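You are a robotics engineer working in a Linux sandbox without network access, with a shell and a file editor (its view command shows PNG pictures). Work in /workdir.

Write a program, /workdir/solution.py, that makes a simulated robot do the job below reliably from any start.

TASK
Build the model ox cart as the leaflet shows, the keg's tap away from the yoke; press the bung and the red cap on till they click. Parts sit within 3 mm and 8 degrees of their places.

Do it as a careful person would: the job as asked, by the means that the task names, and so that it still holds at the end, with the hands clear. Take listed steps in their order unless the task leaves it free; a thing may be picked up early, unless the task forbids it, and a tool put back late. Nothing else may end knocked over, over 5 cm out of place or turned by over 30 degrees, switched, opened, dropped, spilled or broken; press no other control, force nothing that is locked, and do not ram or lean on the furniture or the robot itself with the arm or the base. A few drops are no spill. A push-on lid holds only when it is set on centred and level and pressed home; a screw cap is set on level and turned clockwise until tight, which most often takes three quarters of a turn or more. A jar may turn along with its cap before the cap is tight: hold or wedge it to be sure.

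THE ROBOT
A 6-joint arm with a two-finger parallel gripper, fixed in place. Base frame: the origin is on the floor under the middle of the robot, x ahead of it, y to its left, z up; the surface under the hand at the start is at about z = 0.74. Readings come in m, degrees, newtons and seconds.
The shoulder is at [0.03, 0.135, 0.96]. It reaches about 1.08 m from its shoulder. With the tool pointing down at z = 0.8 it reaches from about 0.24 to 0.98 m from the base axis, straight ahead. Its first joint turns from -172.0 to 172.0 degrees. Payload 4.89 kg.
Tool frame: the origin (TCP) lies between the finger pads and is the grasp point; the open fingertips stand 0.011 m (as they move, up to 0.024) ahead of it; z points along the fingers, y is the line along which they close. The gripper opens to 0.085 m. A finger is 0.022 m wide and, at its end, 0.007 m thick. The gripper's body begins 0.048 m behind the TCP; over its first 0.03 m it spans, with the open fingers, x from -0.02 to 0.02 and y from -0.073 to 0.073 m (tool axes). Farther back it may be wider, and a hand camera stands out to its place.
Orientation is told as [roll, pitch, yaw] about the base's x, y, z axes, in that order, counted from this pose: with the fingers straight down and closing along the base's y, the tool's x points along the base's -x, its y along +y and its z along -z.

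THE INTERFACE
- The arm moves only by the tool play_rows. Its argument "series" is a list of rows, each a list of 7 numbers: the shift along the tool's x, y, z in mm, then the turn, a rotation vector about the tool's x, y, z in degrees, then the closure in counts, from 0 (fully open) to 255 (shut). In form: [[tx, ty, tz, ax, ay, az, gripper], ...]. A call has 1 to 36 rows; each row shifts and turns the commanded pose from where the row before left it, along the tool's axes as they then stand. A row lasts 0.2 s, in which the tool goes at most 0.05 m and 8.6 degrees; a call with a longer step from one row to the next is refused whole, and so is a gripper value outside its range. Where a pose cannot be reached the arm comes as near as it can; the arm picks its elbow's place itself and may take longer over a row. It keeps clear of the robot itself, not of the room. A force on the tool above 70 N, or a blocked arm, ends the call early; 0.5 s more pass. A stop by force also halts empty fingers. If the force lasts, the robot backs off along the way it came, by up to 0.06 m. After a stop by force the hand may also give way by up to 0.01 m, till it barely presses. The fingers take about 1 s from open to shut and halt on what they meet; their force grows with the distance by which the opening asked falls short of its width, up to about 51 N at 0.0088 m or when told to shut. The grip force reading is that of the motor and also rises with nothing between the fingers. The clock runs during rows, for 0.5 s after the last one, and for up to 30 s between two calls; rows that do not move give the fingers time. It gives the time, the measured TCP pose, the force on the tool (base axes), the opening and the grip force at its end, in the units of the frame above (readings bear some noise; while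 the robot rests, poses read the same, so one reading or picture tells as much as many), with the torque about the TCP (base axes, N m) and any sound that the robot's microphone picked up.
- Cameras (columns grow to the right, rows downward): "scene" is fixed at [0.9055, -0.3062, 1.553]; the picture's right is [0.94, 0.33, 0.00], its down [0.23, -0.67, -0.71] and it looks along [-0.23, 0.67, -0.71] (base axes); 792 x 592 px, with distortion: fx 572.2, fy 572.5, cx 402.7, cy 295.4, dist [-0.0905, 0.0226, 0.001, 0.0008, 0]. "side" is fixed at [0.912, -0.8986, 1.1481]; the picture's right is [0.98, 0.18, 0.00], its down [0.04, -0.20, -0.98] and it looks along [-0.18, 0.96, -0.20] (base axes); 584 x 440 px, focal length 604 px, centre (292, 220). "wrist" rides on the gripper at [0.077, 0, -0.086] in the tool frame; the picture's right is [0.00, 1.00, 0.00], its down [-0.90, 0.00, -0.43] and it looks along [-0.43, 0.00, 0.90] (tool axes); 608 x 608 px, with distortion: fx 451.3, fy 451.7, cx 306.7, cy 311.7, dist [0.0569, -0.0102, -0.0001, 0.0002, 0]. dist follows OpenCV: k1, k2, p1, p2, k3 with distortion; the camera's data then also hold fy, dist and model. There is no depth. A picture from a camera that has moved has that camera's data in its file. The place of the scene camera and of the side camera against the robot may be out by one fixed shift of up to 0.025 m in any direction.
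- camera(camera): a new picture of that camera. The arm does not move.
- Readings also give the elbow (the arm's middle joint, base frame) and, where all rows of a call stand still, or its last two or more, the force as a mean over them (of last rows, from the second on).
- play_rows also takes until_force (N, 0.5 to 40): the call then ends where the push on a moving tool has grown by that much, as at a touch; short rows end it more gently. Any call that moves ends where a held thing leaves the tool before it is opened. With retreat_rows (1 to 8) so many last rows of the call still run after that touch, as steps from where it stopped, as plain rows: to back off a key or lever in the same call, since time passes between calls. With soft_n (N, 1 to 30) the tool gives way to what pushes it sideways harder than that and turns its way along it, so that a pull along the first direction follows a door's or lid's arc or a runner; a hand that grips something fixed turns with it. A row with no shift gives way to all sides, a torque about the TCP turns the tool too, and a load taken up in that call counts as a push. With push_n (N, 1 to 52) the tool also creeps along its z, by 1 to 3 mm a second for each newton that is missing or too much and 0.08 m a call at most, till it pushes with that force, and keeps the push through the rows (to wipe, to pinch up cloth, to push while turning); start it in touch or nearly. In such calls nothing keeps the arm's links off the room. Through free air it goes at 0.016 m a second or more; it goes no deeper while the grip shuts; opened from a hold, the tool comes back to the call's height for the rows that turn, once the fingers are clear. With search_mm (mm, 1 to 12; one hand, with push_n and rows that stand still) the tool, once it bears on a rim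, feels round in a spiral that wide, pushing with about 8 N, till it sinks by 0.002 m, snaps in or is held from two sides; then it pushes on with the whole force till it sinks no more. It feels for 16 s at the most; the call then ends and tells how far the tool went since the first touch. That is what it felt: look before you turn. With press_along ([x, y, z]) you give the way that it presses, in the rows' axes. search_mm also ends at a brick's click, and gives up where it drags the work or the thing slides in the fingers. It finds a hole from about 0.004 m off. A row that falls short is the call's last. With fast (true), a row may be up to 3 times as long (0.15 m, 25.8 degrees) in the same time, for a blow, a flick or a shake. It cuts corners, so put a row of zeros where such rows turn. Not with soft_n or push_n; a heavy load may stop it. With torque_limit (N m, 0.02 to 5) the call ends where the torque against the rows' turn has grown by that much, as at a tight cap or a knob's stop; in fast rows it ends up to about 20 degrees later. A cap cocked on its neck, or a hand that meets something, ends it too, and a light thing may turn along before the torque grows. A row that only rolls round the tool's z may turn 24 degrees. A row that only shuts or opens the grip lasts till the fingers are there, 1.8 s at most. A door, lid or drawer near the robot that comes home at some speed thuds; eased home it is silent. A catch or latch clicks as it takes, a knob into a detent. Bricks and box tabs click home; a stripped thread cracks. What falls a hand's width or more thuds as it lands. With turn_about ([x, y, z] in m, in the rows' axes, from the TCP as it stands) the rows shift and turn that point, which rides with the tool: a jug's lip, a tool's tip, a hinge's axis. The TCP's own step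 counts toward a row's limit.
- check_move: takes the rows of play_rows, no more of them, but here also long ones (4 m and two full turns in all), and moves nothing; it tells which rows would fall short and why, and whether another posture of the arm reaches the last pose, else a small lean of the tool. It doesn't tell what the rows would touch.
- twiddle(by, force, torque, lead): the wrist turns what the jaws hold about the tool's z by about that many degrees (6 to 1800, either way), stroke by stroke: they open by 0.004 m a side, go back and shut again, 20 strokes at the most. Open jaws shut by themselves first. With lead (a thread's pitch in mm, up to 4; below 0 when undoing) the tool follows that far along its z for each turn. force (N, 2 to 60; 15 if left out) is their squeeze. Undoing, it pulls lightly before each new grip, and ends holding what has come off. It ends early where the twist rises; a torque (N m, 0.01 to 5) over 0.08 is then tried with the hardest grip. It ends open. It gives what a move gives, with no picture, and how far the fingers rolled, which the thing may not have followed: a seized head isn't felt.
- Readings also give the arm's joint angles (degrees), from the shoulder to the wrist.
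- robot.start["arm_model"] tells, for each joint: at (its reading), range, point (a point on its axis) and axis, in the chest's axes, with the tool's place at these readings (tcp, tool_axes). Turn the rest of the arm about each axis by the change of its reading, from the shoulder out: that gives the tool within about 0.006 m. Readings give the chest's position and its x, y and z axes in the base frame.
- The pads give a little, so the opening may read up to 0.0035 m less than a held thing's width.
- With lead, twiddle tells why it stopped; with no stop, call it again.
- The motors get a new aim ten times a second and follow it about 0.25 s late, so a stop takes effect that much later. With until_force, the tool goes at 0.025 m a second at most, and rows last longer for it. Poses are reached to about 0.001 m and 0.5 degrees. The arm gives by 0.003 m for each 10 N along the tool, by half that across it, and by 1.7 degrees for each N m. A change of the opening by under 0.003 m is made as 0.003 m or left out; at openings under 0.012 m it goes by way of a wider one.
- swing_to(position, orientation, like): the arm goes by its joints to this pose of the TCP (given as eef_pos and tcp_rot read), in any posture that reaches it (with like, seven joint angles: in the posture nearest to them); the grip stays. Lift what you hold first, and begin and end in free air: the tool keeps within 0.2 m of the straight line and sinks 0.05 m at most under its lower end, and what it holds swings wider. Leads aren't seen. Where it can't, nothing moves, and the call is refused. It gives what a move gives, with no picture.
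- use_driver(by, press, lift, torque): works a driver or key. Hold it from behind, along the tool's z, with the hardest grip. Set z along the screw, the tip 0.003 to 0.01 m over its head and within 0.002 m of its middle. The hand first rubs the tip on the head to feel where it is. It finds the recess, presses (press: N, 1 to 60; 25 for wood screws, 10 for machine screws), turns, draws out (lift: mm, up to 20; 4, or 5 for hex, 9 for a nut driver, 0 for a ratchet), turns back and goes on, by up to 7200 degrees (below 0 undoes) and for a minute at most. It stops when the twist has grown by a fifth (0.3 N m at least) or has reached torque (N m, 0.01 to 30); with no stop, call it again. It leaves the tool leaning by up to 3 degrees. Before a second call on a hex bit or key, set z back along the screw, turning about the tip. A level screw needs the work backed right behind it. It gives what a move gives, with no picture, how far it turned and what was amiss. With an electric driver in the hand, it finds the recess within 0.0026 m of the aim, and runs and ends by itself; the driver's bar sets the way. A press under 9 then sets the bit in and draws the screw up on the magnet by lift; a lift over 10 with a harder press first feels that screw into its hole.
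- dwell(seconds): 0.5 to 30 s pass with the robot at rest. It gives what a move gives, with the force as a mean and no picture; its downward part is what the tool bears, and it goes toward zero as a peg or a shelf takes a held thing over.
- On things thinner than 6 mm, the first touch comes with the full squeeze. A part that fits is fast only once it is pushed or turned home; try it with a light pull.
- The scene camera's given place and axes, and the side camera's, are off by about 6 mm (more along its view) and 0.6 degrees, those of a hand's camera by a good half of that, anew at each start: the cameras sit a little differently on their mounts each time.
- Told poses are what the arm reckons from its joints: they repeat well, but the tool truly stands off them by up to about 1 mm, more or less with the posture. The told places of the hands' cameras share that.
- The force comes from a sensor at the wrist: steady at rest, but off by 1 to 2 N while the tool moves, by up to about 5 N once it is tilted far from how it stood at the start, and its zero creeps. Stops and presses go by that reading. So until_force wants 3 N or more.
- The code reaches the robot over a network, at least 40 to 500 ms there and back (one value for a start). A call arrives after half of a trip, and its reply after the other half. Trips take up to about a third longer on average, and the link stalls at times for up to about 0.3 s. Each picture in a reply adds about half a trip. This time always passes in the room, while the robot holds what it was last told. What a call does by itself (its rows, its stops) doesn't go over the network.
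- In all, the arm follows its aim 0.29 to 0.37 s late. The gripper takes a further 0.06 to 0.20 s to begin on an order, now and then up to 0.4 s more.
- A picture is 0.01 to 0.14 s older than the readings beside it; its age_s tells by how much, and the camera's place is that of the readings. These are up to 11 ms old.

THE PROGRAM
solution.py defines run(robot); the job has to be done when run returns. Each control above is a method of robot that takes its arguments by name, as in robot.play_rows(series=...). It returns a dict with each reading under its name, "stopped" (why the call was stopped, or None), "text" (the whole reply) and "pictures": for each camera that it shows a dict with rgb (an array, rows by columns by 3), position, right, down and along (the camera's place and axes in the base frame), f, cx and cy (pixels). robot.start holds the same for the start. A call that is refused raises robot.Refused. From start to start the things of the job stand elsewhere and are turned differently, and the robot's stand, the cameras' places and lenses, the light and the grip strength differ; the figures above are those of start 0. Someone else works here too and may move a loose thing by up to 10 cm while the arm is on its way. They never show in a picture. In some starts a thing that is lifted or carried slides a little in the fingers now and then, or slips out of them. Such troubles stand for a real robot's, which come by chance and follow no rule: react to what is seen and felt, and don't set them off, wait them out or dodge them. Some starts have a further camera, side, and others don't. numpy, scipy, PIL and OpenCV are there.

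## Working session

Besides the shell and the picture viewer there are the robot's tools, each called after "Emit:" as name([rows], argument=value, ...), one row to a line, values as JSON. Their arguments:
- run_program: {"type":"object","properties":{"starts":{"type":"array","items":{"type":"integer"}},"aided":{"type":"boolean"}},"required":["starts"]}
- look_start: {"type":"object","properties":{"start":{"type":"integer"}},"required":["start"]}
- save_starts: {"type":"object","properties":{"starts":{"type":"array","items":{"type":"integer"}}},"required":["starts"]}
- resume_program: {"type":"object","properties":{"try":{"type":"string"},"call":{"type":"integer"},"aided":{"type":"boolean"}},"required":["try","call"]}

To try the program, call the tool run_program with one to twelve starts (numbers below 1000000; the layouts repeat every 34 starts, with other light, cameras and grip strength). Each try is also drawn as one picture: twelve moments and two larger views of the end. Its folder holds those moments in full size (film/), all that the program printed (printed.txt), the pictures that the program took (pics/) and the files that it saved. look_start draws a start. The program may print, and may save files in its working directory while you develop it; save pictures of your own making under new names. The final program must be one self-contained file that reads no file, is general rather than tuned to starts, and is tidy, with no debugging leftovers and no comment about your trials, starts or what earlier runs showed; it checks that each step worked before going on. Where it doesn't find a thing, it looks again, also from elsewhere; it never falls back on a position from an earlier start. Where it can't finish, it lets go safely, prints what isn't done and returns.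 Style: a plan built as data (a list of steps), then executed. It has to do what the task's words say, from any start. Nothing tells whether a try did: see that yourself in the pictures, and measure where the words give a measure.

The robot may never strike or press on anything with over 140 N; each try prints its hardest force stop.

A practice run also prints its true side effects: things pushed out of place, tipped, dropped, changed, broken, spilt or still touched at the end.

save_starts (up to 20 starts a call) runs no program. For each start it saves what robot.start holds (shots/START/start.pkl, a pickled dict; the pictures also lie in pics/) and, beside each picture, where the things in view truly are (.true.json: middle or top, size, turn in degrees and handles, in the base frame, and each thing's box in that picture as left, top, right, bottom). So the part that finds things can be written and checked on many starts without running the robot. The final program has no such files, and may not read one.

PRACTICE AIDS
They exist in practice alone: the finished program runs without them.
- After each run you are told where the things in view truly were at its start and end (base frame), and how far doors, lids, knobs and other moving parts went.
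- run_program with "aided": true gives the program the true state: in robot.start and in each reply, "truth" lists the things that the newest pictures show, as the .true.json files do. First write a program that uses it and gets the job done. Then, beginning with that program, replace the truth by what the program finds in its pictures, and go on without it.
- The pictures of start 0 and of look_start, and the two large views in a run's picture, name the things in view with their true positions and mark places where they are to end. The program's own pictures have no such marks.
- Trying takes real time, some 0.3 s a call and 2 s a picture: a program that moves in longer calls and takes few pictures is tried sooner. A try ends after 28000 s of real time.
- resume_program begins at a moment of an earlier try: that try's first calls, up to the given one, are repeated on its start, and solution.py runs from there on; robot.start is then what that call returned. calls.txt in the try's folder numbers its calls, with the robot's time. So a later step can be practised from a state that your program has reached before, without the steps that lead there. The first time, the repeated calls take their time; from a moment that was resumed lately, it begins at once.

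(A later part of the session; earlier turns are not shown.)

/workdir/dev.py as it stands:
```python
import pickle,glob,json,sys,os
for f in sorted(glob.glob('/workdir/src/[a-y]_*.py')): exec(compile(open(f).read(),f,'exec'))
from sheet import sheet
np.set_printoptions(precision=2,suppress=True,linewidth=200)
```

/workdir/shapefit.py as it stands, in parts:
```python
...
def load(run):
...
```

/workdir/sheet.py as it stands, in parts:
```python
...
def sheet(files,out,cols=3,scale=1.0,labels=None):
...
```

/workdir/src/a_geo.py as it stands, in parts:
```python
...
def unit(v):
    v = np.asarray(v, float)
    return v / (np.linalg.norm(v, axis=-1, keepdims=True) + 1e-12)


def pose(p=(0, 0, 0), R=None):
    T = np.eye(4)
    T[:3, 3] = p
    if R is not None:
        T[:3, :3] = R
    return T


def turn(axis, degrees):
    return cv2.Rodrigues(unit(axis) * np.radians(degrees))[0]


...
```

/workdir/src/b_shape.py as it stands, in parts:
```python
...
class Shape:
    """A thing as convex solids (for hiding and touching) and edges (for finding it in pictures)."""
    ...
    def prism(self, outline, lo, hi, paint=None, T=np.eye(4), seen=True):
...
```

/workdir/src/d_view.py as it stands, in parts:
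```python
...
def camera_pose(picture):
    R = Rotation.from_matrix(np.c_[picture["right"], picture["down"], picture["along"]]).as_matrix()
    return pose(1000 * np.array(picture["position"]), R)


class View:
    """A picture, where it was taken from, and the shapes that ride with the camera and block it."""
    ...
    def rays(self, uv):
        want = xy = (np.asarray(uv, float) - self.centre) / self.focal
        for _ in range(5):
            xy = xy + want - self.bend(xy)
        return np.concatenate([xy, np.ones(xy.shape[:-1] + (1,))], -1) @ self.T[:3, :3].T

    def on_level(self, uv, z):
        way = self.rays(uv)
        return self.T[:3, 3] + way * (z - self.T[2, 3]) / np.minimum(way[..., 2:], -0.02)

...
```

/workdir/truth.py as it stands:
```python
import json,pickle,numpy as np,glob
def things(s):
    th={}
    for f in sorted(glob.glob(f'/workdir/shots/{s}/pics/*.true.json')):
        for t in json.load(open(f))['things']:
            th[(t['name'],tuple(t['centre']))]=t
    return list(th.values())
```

```bash
cd /workdir && cat fit_frame.py fit_joint.py fit_parts.py exp1.py; ls runs/007_start0 runs/007_start0/* | head -50
```

```text
from shapefit import *
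def frame(p):
    s=Shape(); g=type('g',(),p)
    s.box((-g.bx,g.bx),(-g.by,g.by),(0,g.bz))
    out=[(g.x0,-g.w),(g.x1,-g.w),(g.x2,-g.w2),(g.x3,-g.w3),(g.x3,g.w3),(g.x2,g.w2),(g.x1,g.w),(g.x0,g.w)]
    s.prism(out,g.z0,g.z1)
    s.box((g.x3,g.x4),(-g.w3,g.w3),(g.z0p,g.z1p))
    s.box((g.px-g.pw,g.px+g.pw),(-g.pw,g.pw),(g.z1p,g.pz))
    s.lathe([(g.pr,g.pz),(g.pr,g.pz2-1),(g.pr-.7,g.pz2)],T=pose((g.px,0,0)))
    for x in (g.h0,g.h1,g.h2):
        for y in (-g.hy,g.hy): s.opening(circle(g.hr,16)+(x,y),g.z1)
    for x in (g.s0,g.s1): s.opening(rectangle(x-g.sx,x+g.sx,-g.sy,g.sy),g.z1)
    for k in (-1,1):
        s.lathe([(g.ar,50),(g.ar,g.al-g.ac),(g.ar2,g.al)],T=lying(k*Y,at=(g.ax,0,g.az)),n=32)
        s.bore(g.pinr,k*g.piny,0,g.ar,pose((g.ax,0,g.az),turn(Z,90)))
    s.lathe([(g.cr,-g.cy),(g.cr,g.cy)],T=lying(Y,at=(g.ax,0,g.az)))
    s.lathe([(g.lr,g.bz),(g.lr,g.z0p)],T=pose((g.lx,0,0)))
    s.box((g.ax-20,g.ax+20),(-25,25),(g.bz,g.z0),seen=False)
    return s
P=dict(bx=155,by=100,bz=15,x0=-130,x1=42,x2=65,x3=87,x4=154,w=50,w2=36,w3=9,z0=90,z1=104,z0p=90,z1p=104,px=137,pw=5.5,pz=117,pr=3.5,pz2=126,h0=-109,h1=-45,h2=20,hy=41,hr=5,s0=-73,s1=-17,sx=5.6,sy=14.6,ar=8,al=105,ac=3,ar2=5.5,ax=-45,az=78.5,pinr=3.2,piny=91,cr=13,cy=50,lr=5,lx=106)
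if __name__=='__main__':
    L1,V1,M1=load('005_start1'); L2,V2,M2=load('006_start19')
    G=[dict(T=pose([504,378,740],turn(Z,44)),views=V1[:16],run=1,spread=(3,3,.3,.01,.01,1)),dict(T=pose([431,516,740],turn(Z,-142)),views=V2[:6],run=2,spread=(3,3,.3,.01,.01,1))]
    mounts={1:M1,2:M2}
    P=shapefit(frame,P,['z1'],G,reaches=(14,14,10,10,8,8,6),mounts=mounts)
    P=shapefit(frame,P,list(P),G,reaches=(8,6,5,4,3,3,2,2,2),mounts=mounts)
    P=shapefit(frame,P,list(P),G,reaches=(3,3,2,2,2,2,2,2),mounts=mounts,lens=True)
    for g in G: v=g['views'][0]; print(v.focal,v.centre,v.k1)
    for r,M in ((1,M1),(2,M2)): print(mounts[r][:3,3]-MOUNT0[:3,3],rotvec(mounts[r][:3,:3]@MOUNT0[:3,:3].T),'told',M[:3,3]-MOUNT0[:3,3])
    for g in G: print(g['T'][:3,3],bearing(g['T'][:3,0])); print(np.array([v.d for v in g['views']]).T)
    S=frame(P).done()
    ims=[]
    for i in (9,15,1,14,12,0,3,6):
        u=V1[i].project(apply(G[0]['T'],[137,0,112])).astype(int); ims.append(draw(S,G[0]['T'],V1[i],5,box=(max(0,u[0]-35),max(u[1]-35,0),u[0]+35,u[1]+35)))
    sheet(ims,'v/a.png',4)
    pickle.dump((P,mounts),open('v/frame.pkl','wb'))
from shapefit import *
import fit_frame,fit_pad
def meanview(L,V,idx):
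    pic=dict(L[idx[0]]['pic']); pic['rgb']=np.mean([L[i]['pic']['rgb'] for i in idx],0).astype('u1')
    v=View(pic,MOUNT0.copy(),np.eye(4)); v.w=np.mean([V[i].w for i in idx]); return v
if __name__=='__main__':
    PF,mounts=pickle.load(open('v/frame.pkl','rb'))
    L1,V1,M1=load('005_start1'); L2,V2,M2=load('006_start19')
    H1=meanview(L1,V1,list(range(32))); H2=meanview(L2,V2,list(range(30)))
    PP=dict(fit_pad.PP); SP=fit_pad.pad(PP).done()
    mounts={}
    for r,H in ((1,H1),(2,H2)):
        d,sc=fit_pad.coarse(H,SP,H.w); print(d,sc,H.w); mounts[r]=shifted(MOUNT0,d); H.T=mounts[r].copy()
    sp=(.02,.3,.02,.3,.02,.02)
    GH=[dict(T=T,views=[H],run=r,hand=1,spread=sp) for r,H in ((1,H1),(2,H2)) for T in fit_pad.pads(85.1)]
    PP=shapefit(fit_pad.pad,PP,['L','rc','rz','t','t0'],GH,reaches=(4,3,3,2,2,2),mounts=mounts)
    for r in (1,2): print(mounts[r][:3,3]-MOUNT0[:3,3],rotvec(mounts[r][:3,:3]@MOUNT0[:3,:3].T))
    for g in GH: print(g['T'][:3,3],rotvec(g['T'][:3,:3].T@g['T0'][:3,:3]))
    # joint: one combined shape, pad part far away from the frame
    OFF=np.array([0,0,5000.])
    def both(p):
        s=fit_frame.frame({k[2:]:v for k,v in p.items() if k[:2]=='f_'}); q=fit_pad.pad({k[2:]:v for k,v in p.items() if k[:2]=='p_'})
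        return s,q
    import shapefit as sf
    G=[dict(T=pose([503,377.8,740],turn(Z,44.36)),views=V1[:16],run=1,spread=(3,3,1,.01,.01,1)),dict(T=pose([429.8,516.7,740],turn(Z,-141.97)),views=V2[:6],run=2,spread=(3,3,1,.01,.01,1))]
    for r,V in ((1,V1),(2,V2)):
        for v in V:
            if v: v.T=v.tool@mounts[r]
    # frame with scale fixed by round numbers
    k=50/50.44
    PF={a:b*k for a,b in PF.items()}
    PF.update(bx=155,by=100,x0=-130,w=50,z1=104,h0=-109,h1=-45,h2=19,hy=41,ax=-45,s0=-73,s1=-17)
    m2={r:m.copy() for r,m in mounts.items()}
    PF=shapefit(fit_frame.frame,PF,[a for a in PF if a not in('h0','h1','h2','hy','z1','bx')],G,reaches=(6,4,3,3,2,2,2,2),mounts=m2)
    for r in (1,2): print(m2[r][:3,3]-MOUNT0[:3,3],rotvec(m2[r][:3,:3]@MOUNT0[:3,:3].T))
    for g in G: print(g['T'][:3,3],bearing(g['T'][:3,0]))
    for r,H in ((1,H1),(2,H2)): H.T=m2[r].copy(); H.d=np.zeros(6)
    GH2=[dict(T=T,views=[H],run=r,hand=1,spread=(1,1,1,.3,.02,.02)) for r,H in ((1,H1),(2,H2)) for T in fit_pad.pads(85.1)]
    shapefit(fit_pad.pad,PP,[],GH2,reaches=(5,4,3,3,2,2,2),vsd=0.001)
    for g in GH2: print(g['T'][:3,3]-g['T0'][:3,3])
    SP=fit_pad.pad(PP).done()
    for i in range(34,46):
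        v=V2[i]; v2=View(L2[i]['pic'],m2[2].copy(),np.eye(4))
        print(round(v.w,1),round(fingertip(v.w),2),[fit(SP,T,[v2],(.05,1,1,.5,.02,.02),reaches=(5,3,2,2))[:3,3]-T[:3,3] for T in fit_pad.pads(v.w)])
    pickle.dump((PF,PP,m2),open('v/joint.pkl','wb'))
from shapefit import *
PF,PP,m2=pickle.load(open('v/joint.pkl','rb'))
L1,V1,M1=load('005_start1'); L2,V2,M2=load('006_start19')
for r,V in ((1,V1),(2,V2)):
    for v in V:
        if v: v.T=v.tool@m2[r]
def G(p): return type('g',(),p)
def pin(p):
    s=Shape(); g=G(p)
    s.lathe([(g.r,0),(g.r,g.h-g.c),(g.r2,g.h)]); s.lathe([(g.rt,-g.l),(g.rs,-g.l+g.ct),(g.rs,0)],rings=[0]); return s
def saddle(p):
    s=Shape(); g=G(p); T=pose((0,0,0),np.c_[Y,Z,X])
    s.prism(mirrored([(g.w,0),(g.w,g.h2),(g.w2,g.h2),(g.w1,g.h1)]),-g.t,g.t,T=T)
    s.prism(mirrored([(g.tw2,-g.tl),(g.tw,-g.tl+g.tc),(g.tw,0)]),-g.tt,g.tt,T=T); return s
def keg(p):
    s=Shape(); g=G(p); T=lying(X)
    half=[(g.r0,g.x0),(g.r1,g.x1),(g.r2,g.x2),(g.r3,g.x3),(g.r4,g.x4),(g.r5,g.x5)]
    s.lathe([(r,-x) for r,x in half[::-1]]+half,T=T,n=48,rings=[0,1,2,3,4,7,8,9,10,11])
    s.bore(g.hr,g.hx,0,g.hz,np.eye(4))
    s.lathe([(g.pr,-g.px),(g.pr,-g.x5)],T=lying(X,at=(0,0,g.pz)),rings=[],n=12)
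    s.lathe([(g.vr,g.v0),(g.vr,g.v1)],T=pose((-g.vx,0,0)),n=12)
    s.box((-g.vx-g.kt,-g.vx+g.kt),(-g.kw,g.kw),(g.k0,g.k1))
    s.lathe([(g.pr,g.s0),(g.pr,g.pz)],T=pose((-g.sx,0,0)),n=12,rings=[0])
    return s
def yoke(p):
    s=Shape(); g=G(p); T=pose((0,0,0),np.c_[Y,Z,X])
    s.prism(mirrored([(g.y0,0),(g.y1,g.b1),(g.y2,g.b2),(g.y3,g.b3),(g.y3,g.t3),(g.y2,g.t2),(g.y1,g.t1),(g.y0,g.t0)]),-g.t,g.t,T=T)
    s.opening(rectangle(-g.h,g.h,-g.h,g.h),g.t0)
    for y in (-g.p1,-g.p0,g.p0,g.p1): s.lathe([(g.pr,g.pz),(g.pr,g.b1)],T=pose((0,y,0)),n=12,rings=[0])
    return s
def wheel(p):
    s=Shape(); g=G(p)
    s.lathe([(g.r,-g.t),(g.r,g.t)],n=64); s.lathe([(g.hr,-g.h),(g.hr,g.h)])
    for k in (-1,1): s.opening(circle(g.br),g.h,lying(k*Z,Y))
    return s
def cap(p):
    s=Shape(); g=G(p); a=np.radians([0,25,50,75])
    s.lathe([(g.r,0)]+[(g.r*np.cos(t),g.h-g.d+g.d*np.sin(t)) for t in a]+[(0.5,g.h)]); return s
def stake(p):
    s=Shape(); g=G(p); s.lathe([(g.r,g.z0),(g.r1,g.h-g.c),(g.r2,g.h)]); return s
def show(build,P,pairs,n=380,cols=5,out='v/a.png'):
    S=build(P).done(); return [fitto(draw(S,T,v,4,pad=10),n) for T,v in pairs]
def find(S,T,V,spread,cands):
    best=max(((agreement(S,U,V)[0],i,U) for i,U in enumerate(fit(S,c,V,spread,reaches=(12,8,5,3)) for c in cands)),key=lambda x:x[:2]); return best[2]
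if __name__=='__main__':
    ims=[]
    P=dict(r=6.5,h=20,c=1.5,r2=5,rs=2.5,l=22,ct=5,rt=1.2); S=pin(P).done()
    T=find(S,None,V2[6:10],(5,5,1,3,3,20),[pose((326,702,746.5),axes(heading(178+a),Z)) for a in range(0,360,90)])
    g=[dict(T=T,views=V2[6:10])]; P=shapefit(pin,P,list(P),g,reaches=(4,3,3,2,2,2)); print(g[0]['T'][:3,2:].T); ims+=show(pin,P,[(g[0]['T'],v) for v in V2[6:8]])
    P=dict(r=9,h=17,c=1.5,r2=7.5,rs=5.5,l=8,ct=1.5,rt=4.5); S=pin(P).done()
    T=find(S,None,V2[10:14],(5,5,1,3,3,20),[pose(np.array((852,200,749))-4.5*heading(66+a),axes(heading(66+a),Z)) for a in range(0,360,90)])
    g=[dict(T=T,views=V2[10:14]+V2[26:30])]; P=shapefit(pin,P,list(P),g,reaches=(4,3,3,2,2,2)); print(g[0]['T'][:3,2:].T); ims+=show(pin,P,[(g[0]['T'],v) for v in V2[10:12]])
    P=dict(w=29,h2=23,w2=26.5,w1=13,h1=10,t=7,tw=14,tw2=12,tl=9,tc=2.5,tt=5); S=saddle(P).done()
    cs=[pose((661,506,747),turn(Z,-116+a)@turn(Y,90))@pose((0,0,-7)) for a in range(0,360,90)]
    g=[dict(T=find(S,None,V2[14:18],(5,5,1,1,1,20),cs),views=V2[14:18]+V2[22:25]),dict(T=fit(S,pose((702,520,749),turn(Z,-143)),V2[18:22],(3,3,1,1,1,3)),views=V2[18:22])]
    P=shapefit(saddle,P,list(P),g,reaches=(5,4,3,3,2,2,2)); print([x['T'][:3,3] for x in g]); ims+=show(saddle,P,[(g[0]['T'],V2[14]),(g[0]['T'],V2[22]),(g[1]['T'],V2[18])])
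    P=dict(r=9,h=20,d=8); 
    c=V2[27].on_level([120+250/1.25,130+70/1.25],772); S=cap(P).done()
    g=[dict(T=fit(S,pose((c[0],c[1],758)),V2[26:30],(9,9,3,.1,.1,.1),reaches=(14,10,6,3)),views=V2[26:30],spread=(3,3,.5,.1,.1,.1))]
    P=shapefit(cap,P,list(P),g,reaches=(4,3,2,2)); print(g[0]['T'][:3,3]); ims+=show(cap,P,[(g[0]['T'],V2[27])])
    P=dict(r0=28.5,x0=10,r1=27.7,x1=25,r2=27.2,x2=31,r3=26,x3=40,r4=25,x4=46,r5=24,x5=49,hr=6,hx=0,hz=28.5,pr=2.5,px=70,pz=-10,vr=4.5,v0=-16,v1=-3,vx=60,kt=1.5,kw=8,k0=-3,k1=4,s0=-19,sx=72); S=keg(P).done()
    Ta=find(S,None,V1[28:32],(5,5,1,1,1,3),[pose((762,270,787),turn(Z,-45))@pose((d,0,0)) for d in (8,12,16)])
    Tb=find(S,None,V2[22:26],(5,5,1,1,1,3),[pose((616,456,768.5),turn(Z,164)@turn(X,180))@pose((d,0,0)) for d in (8,12,16)])
    g=[dict(T=Ta,views=V1[28:32]+[V1[12],V1[13]]),dict(T=Tb,views=V2[22:26])]
    P=shapefit(keg,P,[k for k in P if k not in('x0',)],g,reaches=(8,6,5,4,3,3,2,2)); print([x['T'][:3,3] for x in g]); ims+=show(keg,P,[(g[0]['T'],V1[i]) for i in (29,30,12)]+[(g[1]['T'],V2[i]) for i in (22,24)])
    P=dict(y0=18,y1=34,y2=56,y3=72,b1=4,b2=4,b3=0,t0=14,t1=18,t2=18,t3=12,t=10,h=5.6,p0=28,p1=60,pr=2,pz=-24); S=yoke(P).done()
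    g=[dict(T=pose((831,131,792),turn(Z,-45)),views=V1[28:32]+[V1[12],V1[13]]),dict(T=pose((814,246,792),turn(Z,-49)),views=V2[26:30])]
    P=shapefit(yoke,P,list(P),g,reaches=(8,6,5,4,3,3,2,2)); print([x['T'][:3,3] for x in g]); ims+=show(yoke,P,[(g[0]['T'],V1[i]) for i in (28,30,12)]+[(g[1]['T'],V2[i]) for i in (27,)])
    P=dict(r=58,t=6,hr=14,h=15,br=9)
    g=[dict(T=pose(c,axes(heading(27),Z)),views=V1[16:22]+[V1[14],V1[15]]) for c in ((262,492,805),(330,526,805))]; S=wheel(P).done()
    g[0]['others']=[(S,g[1]['T'])]; g[1]['others']=[(S,g[0]['T'])]; g[0]['views']=V1[16:22]
    P=shapefit(wheel,P,list(P),g,reaches=(8,6,5,4,3,3,2,2)); print([x['T'][:3,2:].T for x in g]); ims+=show(wheel,P,[(g[1]['T'],V1[i]) for i in (16,18)])
    P=dict(r=5.5,r1=5.5,z0=0,h=73,c=2,r2=4)
    g=[dict(T=pose((x,y,770)),views=V1[24:28],spread=(3,3,.01,2,2,.1)) for x,y in ((376,716),(424,703),(473,691),(364,667),(412,655),(461,643))]
    P=shapefit(stake,P,list(P),g,reaches=(6,5,4,3,3,2,2)); print([(x['T'][:3,3],angle(x['T'][:3,2],Z).round(1)) for x in g]); ims+=show(stake,P,[(g[2]['T'],V1[25])])
    sheet(ims,'v/a.png',5)
def run(robot):
    a=A(robot)
    def polar(r,b,z): return pose(r*heading(b)+z*Z,turn(Z,b)@TOOL_DOWN)
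    for b in (85,60,35,10): a.jmove(polar(520,b,1060),1060); a.snap('in')
    for b in (0,14,28,42,56,70,84): a.jmove(polar(790,b,1060),1060); a.snap('out')
    tr=robot.start['truth']; c=1000*np.array([t for t in tr if t['name']=='cart frame'][0]['centre']); b=bearing(c)
    for y in (-100,-10,80,150):
        R=turn(Z,b+y)@TOOL_DOWN
        T=pose(c*[1,1,0]+1020*Z-55*heading(b+y),R)
        a.jmove(T,1020); a.snap('frame')
    a.save()
    if abs(robot.start['eef_pos'][0]-0.49)<1e-4:
        T0=a.T.copy()
        for i in range(10):
            r=robot.play_rows(series=[[0.2,0,0,0,0,0,0]]); print(np.round(apply(inv(T0),told_pose(r)[:3,3]),1),end=' ')
        for i in range(6):
            r=robot.play_rows(series=[[0,-0.3,0,0,0,0,0],[0]*7,[0]*7]); print(np.round(apply(inv(T0),told_pose(r)[:3,3]),1),end=' ')
        for d in ([10,0,0],[-10,0,0],[0,5,0],[0,-5,0],[0,0,-3],[0,0,3],[2,0,0],[-2,0,0]):
            r=robot.play_rows(series=[d+[0,0,0,0],[0]*7]); print(np.round(apply(inv(T0),told_pose(r)[:3,3]),1),end=' ')
runs/007_start0/calls.txt
runs/007_start0/film.png
runs/007_start0/log.pkl
runs/007_start0/printed.txt
runs/007_start0/solution.py

runs/007_start0:
calls.txt
film
film.png
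log.pkl
pics
printed.txt
solution.py

runs/007_start0/film:
00_0s.png
01_7s.png
02_19s.png
03_24s.png
04_30s.png
05_38s.png
06_52s.png
07_58s.png
08_64s.png
09_69s.png
10_79s.png
11_79s.png

runs/007_start0/pics:
000_scene.json
000_scene.png
000_side.json
000_side.png
000_wrist.json
000_wrist.png
002_wrist.json
002_wrist.png
005_wrist.json
005_wrist.png
007_wrist.json
007_wrist.png
010_wrist.json
010_wrist.png
012_wrist.json
012_wrist.png
015_wrist.json
015_wrist.png
017_wrist.json
017_wrist.png
```

View /workdir/start0/pics/000_scene.png

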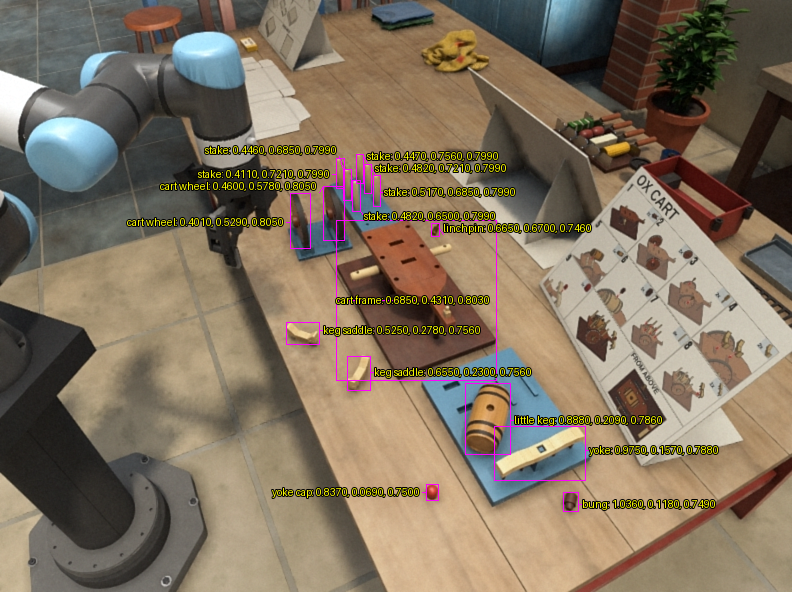

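```bash
cd /workdir && cat > t1.py <<'E'
from shapefit import *
run=sys.argv[1]
L,V,M=load(run)
sheet([v.rgb[:,:,::-1] for v in V],'v/a.png',5,0.62,labels=[f'{i} {v.tag}' for i,v in enumerate(V)])
E
python t1.py 007_start0; cp v/a.png v/b.png; python t1.py 007_start9
```

```text
(no output)
```

View /workdir/v/b.png

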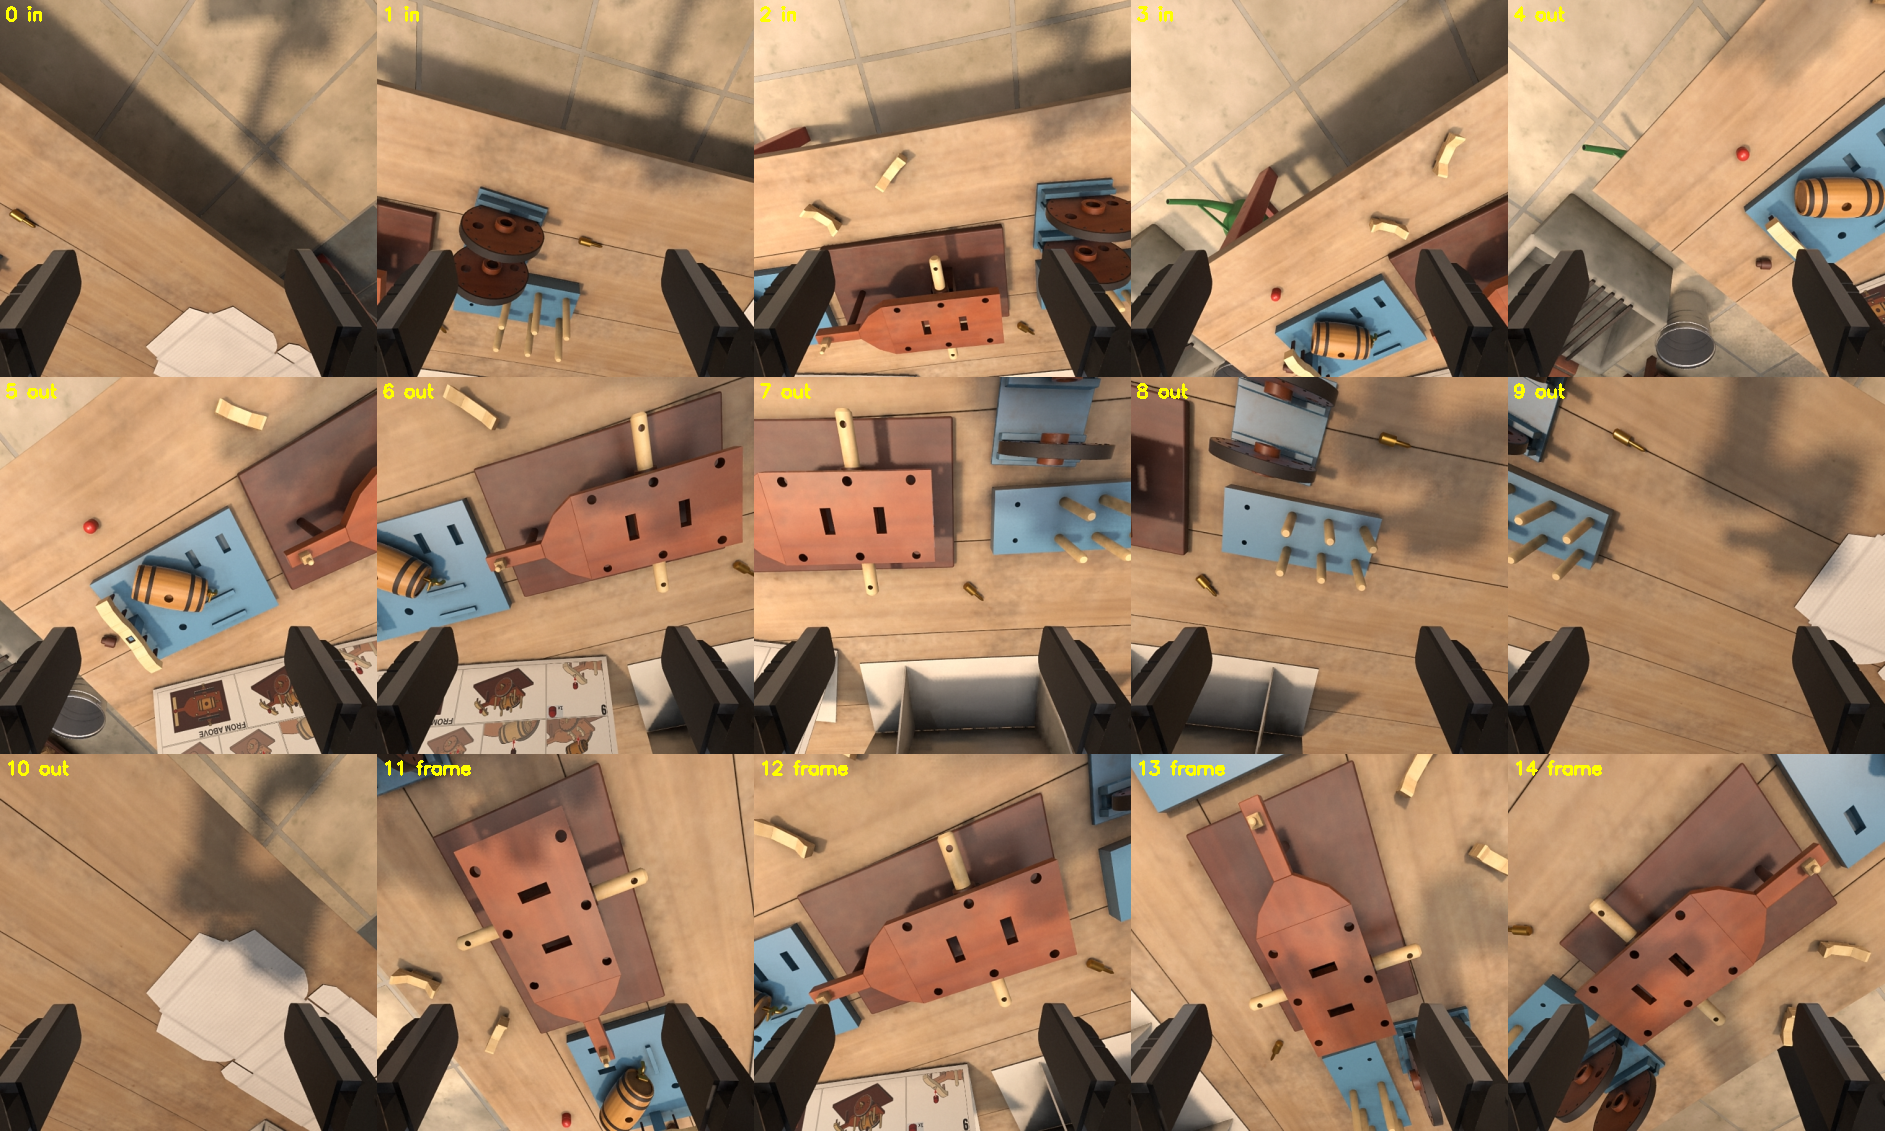

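View /workdir/v/a.png

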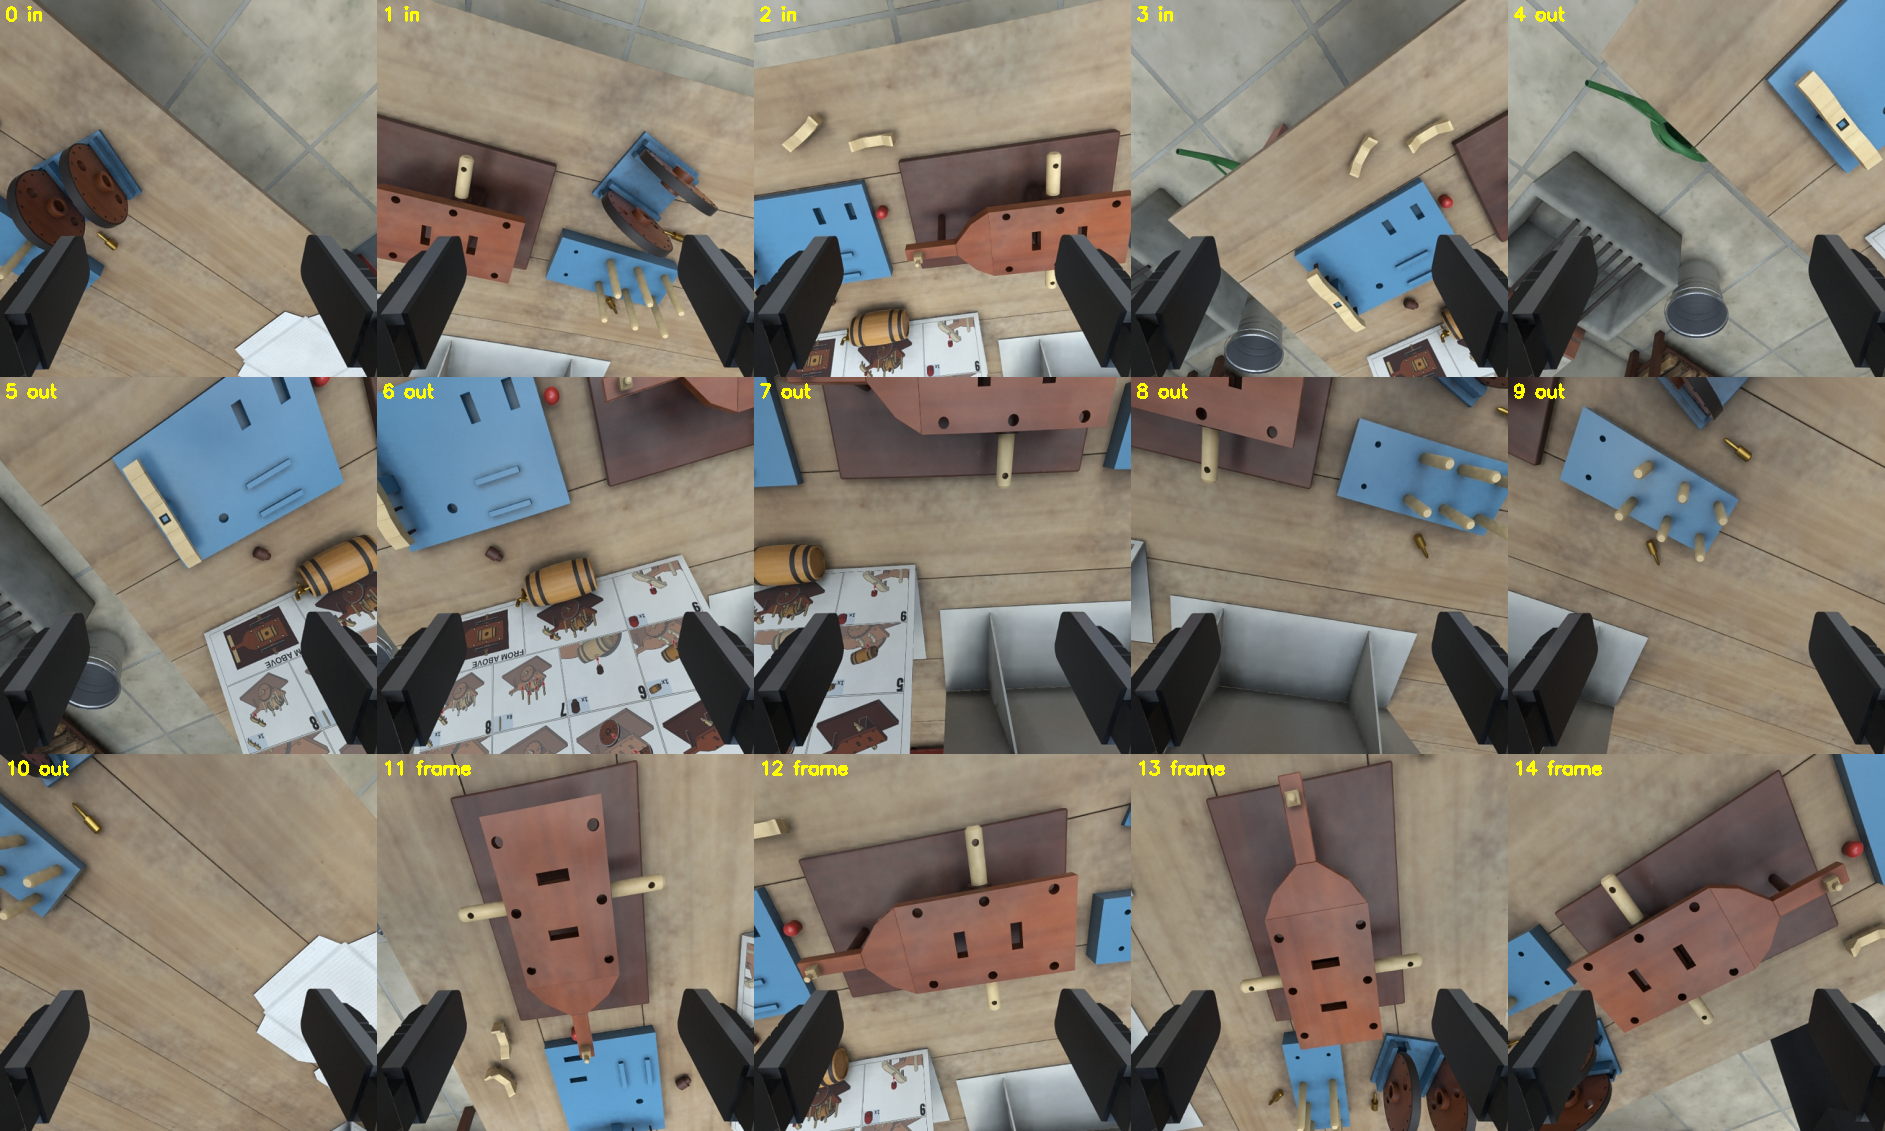

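```bash
cd /workdir && cat > t2.py <<'E'
from shapefit import *
ims=[]
for s in (0,1,2,3,5,7,9,12,13,16,21,23):
    d=pickle.load(open(f'shots/{s}/start.pkl','rb')); ims.append(d['pictures']['scene']['rgb'][:,:,::-1])
sheet(ims,'v/a.png',4,0.6,labels=(0,1,2,3,5,7,9,12,13,16,21,23))
d=pickle.load(open('shots/0/start.pkl','rb')); p=d['pictures']['scene']; v=View(p,camera_pose(p))
a,b=v.on_level([541,283],740),v.on_level([650,465],740); e=unit(b-a); r=v.rays([648,160]); c=v.T[:3,3]+r*((a-v.T[:3,3])@e)/(r@e); print(a,b,np.linalg.norm(b-a),c,c-a)
E
python t2.py
```

```text
[896.01 593.58 740.  ] [1131.03  235.08  740.  ] 428.6617485049406 [1032.52  683.07 1010.63] [136.51  89.49 270.63]
```

View /workdir/v/a.png

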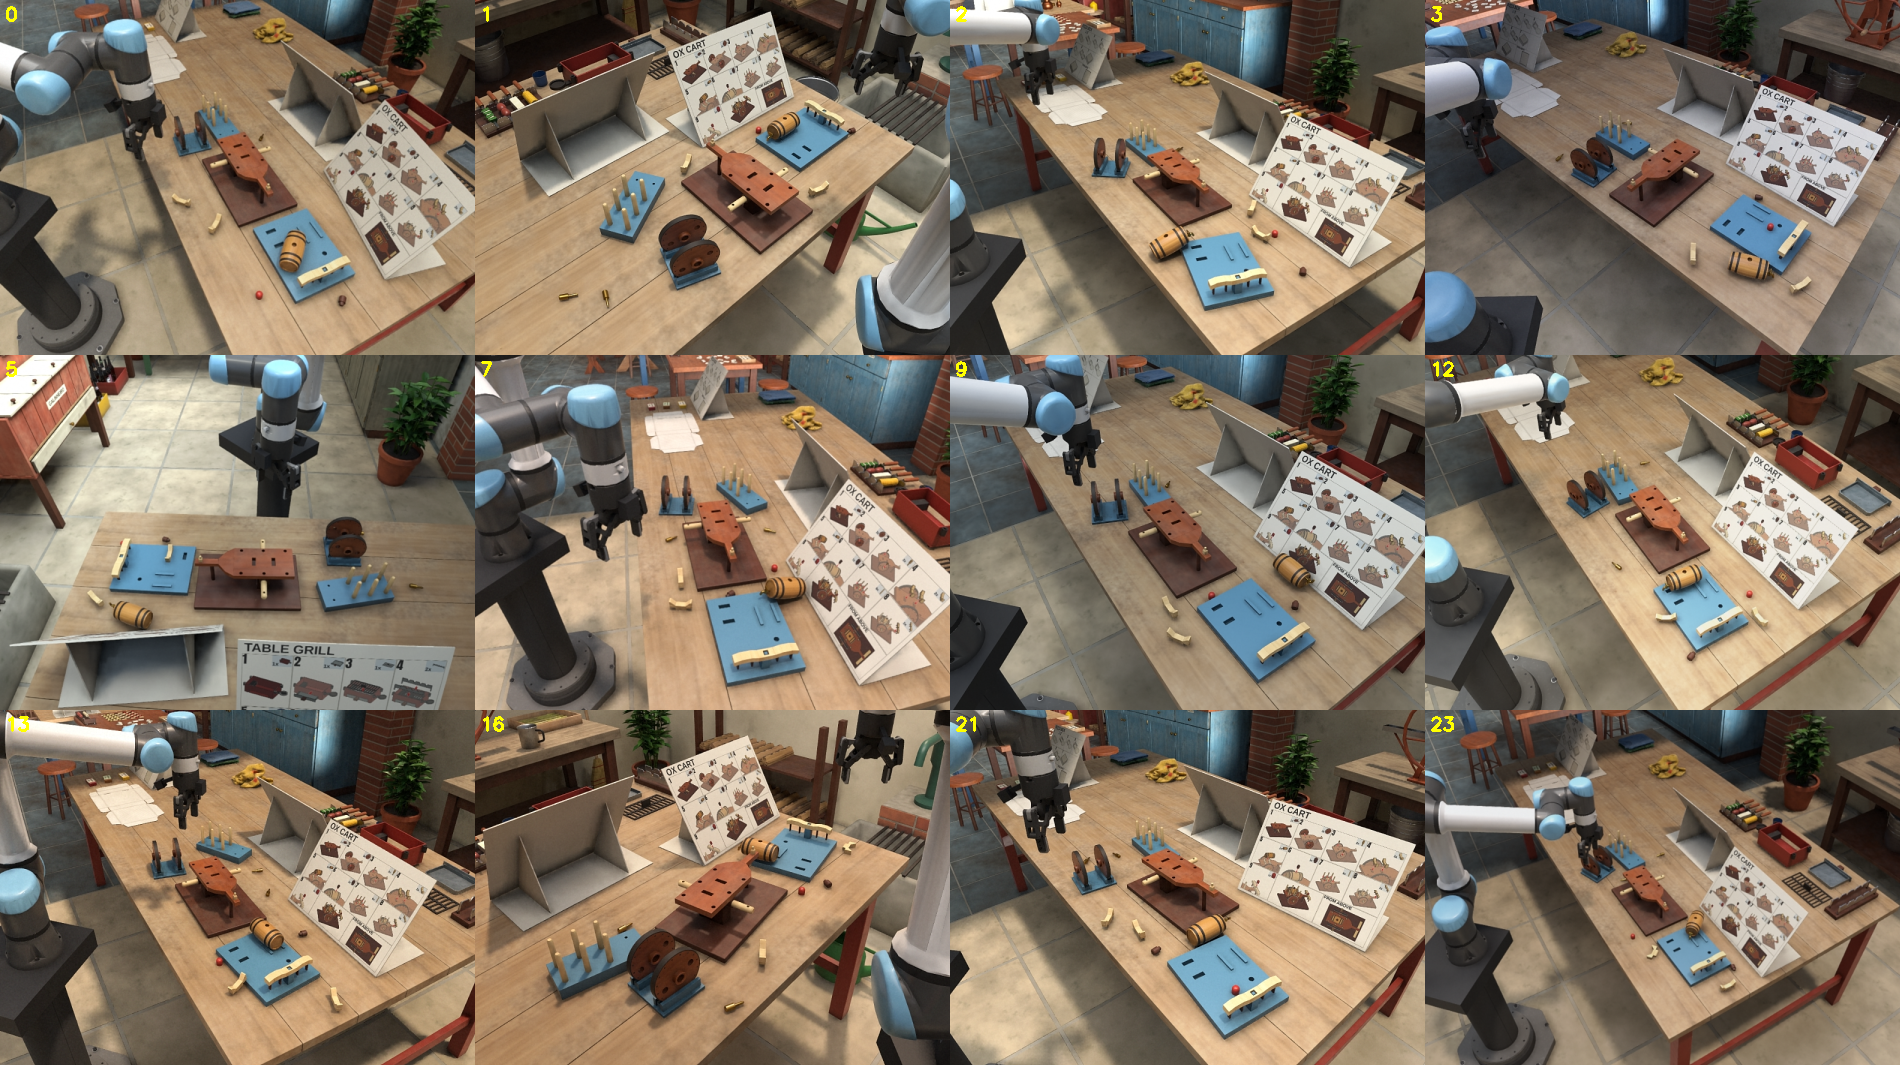

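```bash
cd /workdir && cat > t2.py <<'E'
from shapefit import *
d=pickle.load(open('shots/1/start.pkl','rb')); p=d['pictures']['scene']; v=View(p,camera_pose(p))
P=np.array(((70,195),(193,131),(37,115),(169,54)))/0.6
a,b=v.on_level(P[0],740),v.on_level(P[1],740); e=unit(b-a)
for q,o in ((P[2],a),(P[3],b)):
    r=v.rays(q); c=v.T[:3,3]+r*((o-v.T[:3,3])@e)/(r@e); print(a,b,np.linalg.norm(b-a),c,c-o)
def stand(p):
    g=type('g',(),p); s=Shape(); a=np.radians(g.lean)
    s.box((-g.w,g.w),(0,g.h),(-1,1),T=pose((0,0,1),turn(X,g.lean)))
    s.box((-g.w,g.w),(0,g.d),(0,2))
    for k in (-1,1): s.prism([(0,0),(g.d,0),(g.rh*np.cos(a),g.rh*np.sin(a))],-1,1,T=pose((k*g.rx,0,0),np.c_[Y,Z,X]))
    return s
P0=dict(w=212,h=315,lean=59,d=150,rx=140,rh=200)
L,V,M=load('007_start0')
d=pickle.load(open('shots/0/start.pkl','rb')); p=d['pictures']['scene']; v0=View(p,camera_pose(p))
print(V[7].on_level((np.array([860,663])-(754,377))/.62,740),V[8].on_level((np.array([1318,669])-(1131,377))/.62,740),V[7].on_level((np.array([950,728])-(754,377))/.62,740))
print(V[5].on_level((np.array([153,690])-(0,377))/.62,740),V[6].on_level((np.array([606,656])-(377,377))/.62,740))
E
python t2.py
```

```text
[494.31 932.61 740.  ] [790.59 619.31 740.  ] 431.2084670022511 [ 488.01  926.66 1024.08] [ -6.3   -5.96 284.08]
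[494.31 932.61 740.  ] [790.59 619.31 740.  ] 431.2084670022511 [855.63 680.82 981.08] [ 65.04  61.51 241.08]
[927.21 619.34 740.  ] [628.74 919.65 740.  ] [948.31 869.14 740.  ]
[1151.25  212.17  740.  ] [924.06 573.37 740.  ]
```

```bash
cd /workdir && python - <<'E'
import pickle
PF,PP,m2=pickle.load(open('v/joint.pkl','rb')); print({k:round(float(v),2) for k,v in PF.items()}); print({k:round(float(v),2) for k,v in PP.items()})
L=pickle.load(open('runs/007_start9/log.pkl','rb'))
for t in L[6]['truth'][:16]: print(t)
from truth import things
for t in things(9): print(t['name'],t['centre'],t.get('size'),t.get('turn'),[k for k in t if k not in('name','centre','size','turn','box')])
E
```

```text
{'bx': 155.0, 'by': 99.88, 'bz': 14.63, 'x0': -130.26, 'x1': 39.53, 'x2': 62.46, 'x3': 85.88, 'x4': 152.34, 'w': 50.14, 'w2': 36.22, 'w3': 8.67, 'z0': 89.89, 'z1': 104.0, 'z0p': 90.23, 'z1p': 103.67, 'px': 135.41, 'pw': 5.05, 'pz': 115.64, 'pr': 2.73, 'pz2': 126.24, 'h0': -109.0, 'h1': -45.0, 'h2': 19.0, 'hy': 41.0, 'hr': 4.84, 's0': -73.16, 's1': -17.0, 'sx': 5.49, 'sy': 14.49, 'ar': 7.95, 'al': 105.1, 'ac': 2.94, 'ar2': 5.68, 'ax': -45.08, 'az': 77.99, 'pinr': 3.09, 'piny': 91.79, 'cr': 12.41, 'cy': 49.92, 'lr': 5.77, 'lx': 105.46}
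{'hx': 11.0, 'L': 37.44, 'rc': 5.06, 'rz': 5.17, 't': 6.52, 't0': 1.48, 'dz': 0.0}
{'name': 'cart frame', 'centre': [0.487, 0.462, 0.803], 'size': [0.31, 0.21, 0.126], 'yaw': -47.0, 'tilt': 0, 'foot_top_z': [0.74, 0.866]}
{'name': 'cart wheel', 'centre': [0.174, 0.586, 0.805], 'size': [0.116, 0.116, 0.03], 'yaw': -67.0, 'tilt': 90, 'foot_top_z': [0.737, 0.873]}
{'name': 'cart wheel', 'centre': [0.244, 0.616, 0.805], 'size': [0.116, 0.116, 0.03], 'yaw': -67.0, 'tilt': 90, 'foot_top_z': [0.737, 0.873]}
{'name': 'linchpin', 'centre': [0.365, 0.806, 0.746], 'size': [0.013, 0.013, 0.042], 'yaw': -4.0, 'tilt': 90, 'foot_top_z': [0.74, 0.753]}
{'name': 'stake', 'centre': [0.289, 0.798, 0.799], 'size': [0.013, 0.013, 0.087], 'yaw': -50.0, 'tilt': 0, 'foot_top_z': [0.756, 0.843]}
{'name': 'stake', 'centre': [0.322, 0.76, 0.799], 'size': [0.013, 0.013, 0.087], 'yaw': -50.0, 'tilt': 0, 'foot_top_z': [0.756, 0.843]}
{'name': 'stake', 'centre': [0.354, 0.722, 0.799], 'size': [0.013, 0.013, 0.087], 'yaw': -50.0, 'tilt': 0, 'foot_top_z': [0.756, 0.843]}
{'name': 'stake', 'centre': [0.251, 0.766, 0.799], 'size': [0.013, 0.013, 0.087], 'yaw': -50.0, 'tilt': 0, 'foot_top_z': [0.756, 0.843]}
{'name': 'stake', 'centre': [0.284, 0.728, 0.799], 'size': [0.013, 0.013, 0.087], 'yaw': -50.0, 'tilt': 0, 'foot_top_z': [0.756, 0.843]}
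{'name': 'stake', 'centre': [0.316, 0.69, 0.799], 'size': [0.013, 0.013, 0.087], 'yaw': -50.0, 'tilt': 0, 'foot_top_z': [0.756, 0.843]}
{'name': 'keg saddle', 'centre': [0.555, 0.156, 0.756], 'size': [0.014, 0.058, 0.032], 'yaw': -104.0, 'tilt': 0, 'foot_top_z': [0.74, 0.772]}
{'name': 'keg saddle', 'centre': [0.513, 0.237, 0.756], 'size': [0.014, 0.058, 0.032], 'yaw': 44.0, 'tilt': 0, 'foot_top_z': [0.74, 0.772]}
{'name': 'little keg', 'centre': [0.824, 0.415, 0.768], 'size': [0.124, 0.057, 0.057], 'yaw': 136.0, 'tilt': 157, 'foot_top_z': [0.731, 0.806]}
{'name': 'yoke', 'centre': [0.795, 0.166, 0.788], 'size': [0.02, 0.144, 0.044], 'yaw': -45.0, 'tilt': 0, 'foot_top_z': [0.766, 0.81]}
{'name': 'bung', 'centre': [0.83, 0.318, 0.749], 'size': [0.018, 0.018, 0.025], 'yaw': 81.0, 'tilt': 90, 'foot_top_z': [0.74, 0.758]}
{'name': 'yoke cap', 'centre': [0.61, 0.305, 0.75], 'size': [0.018, 0.018, 0.02], 'yaw': -173.0, 'tilt': 0, 'foot_top_z': [0.74, 0.76]}
cart frame [0.487, 0.462, 0.803] [0.31, 0.21, 0.126] None ['yaw', 'tilt', 'foot_top_z']
cart wheel [0.174, 0.586, 0.805] [0.116, 0.116, 0.03] None ['yaw', 'tilt', 'foot_top_z']
cart wheel [0.244, 0.616, 0.805] [0.116, 0.116, 0.03] None ['yaw', 'tilt', 'foot_top_z']
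linchpin [0.365, 0.806, 0.746] [0.013, 0.013, 0.042] None ['yaw', 'tilt', 'foot_top_z']
stake [0.289, 0.798, 0.799] [0.013, 0.013, 0.087] None ['yaw', 'tilt', 'foot_top_z']
stake [0.322, 0.76, 0.799] [0.013, 0.013, 0.087] None ['yaw', 'tilt', 'foot_top_z']
stake [0.354, 0.722, 0.799] [0.013, 0.013, 0.087] None ['yaw', 'tilt', 'foot_top_z']
stake [0.251, 0.766, 0.799] [0.013, 0.013, 0.087] None ['yaw', 'tilt', 'foot_top_z']
stake [0.284, 0.728, 0.799] [0.013, 0.013, 0.087] None ['yaw', 'tilt', 'foot_top_z']
stake [0.316, 0.69, 0.799] [0.013, 0.013, 0.087] None ['yaw', 'tilt', 'foot_top_z']
keg saddle [0.555, 0.156, 0.756] [0.014, 0.058, 0.032] None ['yaw', 'tilt', 'foot_top_z']
keg saddle [0.513, 0.237, 0.756] [0.014, 0.058, 0.032] None ['yaw', 'tilt', 'foot_top_z']
little keg [0.824, 0.415, 0.768] [0.124, 0.057, 0.057] None ['yaw', 'tilt', 'foot_top_z']
yoke [0.795, 0.166, 0.788] [0.02, 0.144, 0.044] None ['yaw', 'tilt', 'foot_top_z']
bung [0.83, 0.318, 0.749] [0.018, 0.018, 0.025] None ['yaw', 'tilt', 'foot_top_z']
yoke cap [0.61, 0.305, 0.75] [0.018, 0.018, 0.02] None ['yaw', 'tilt', 'foot_top_z']
```

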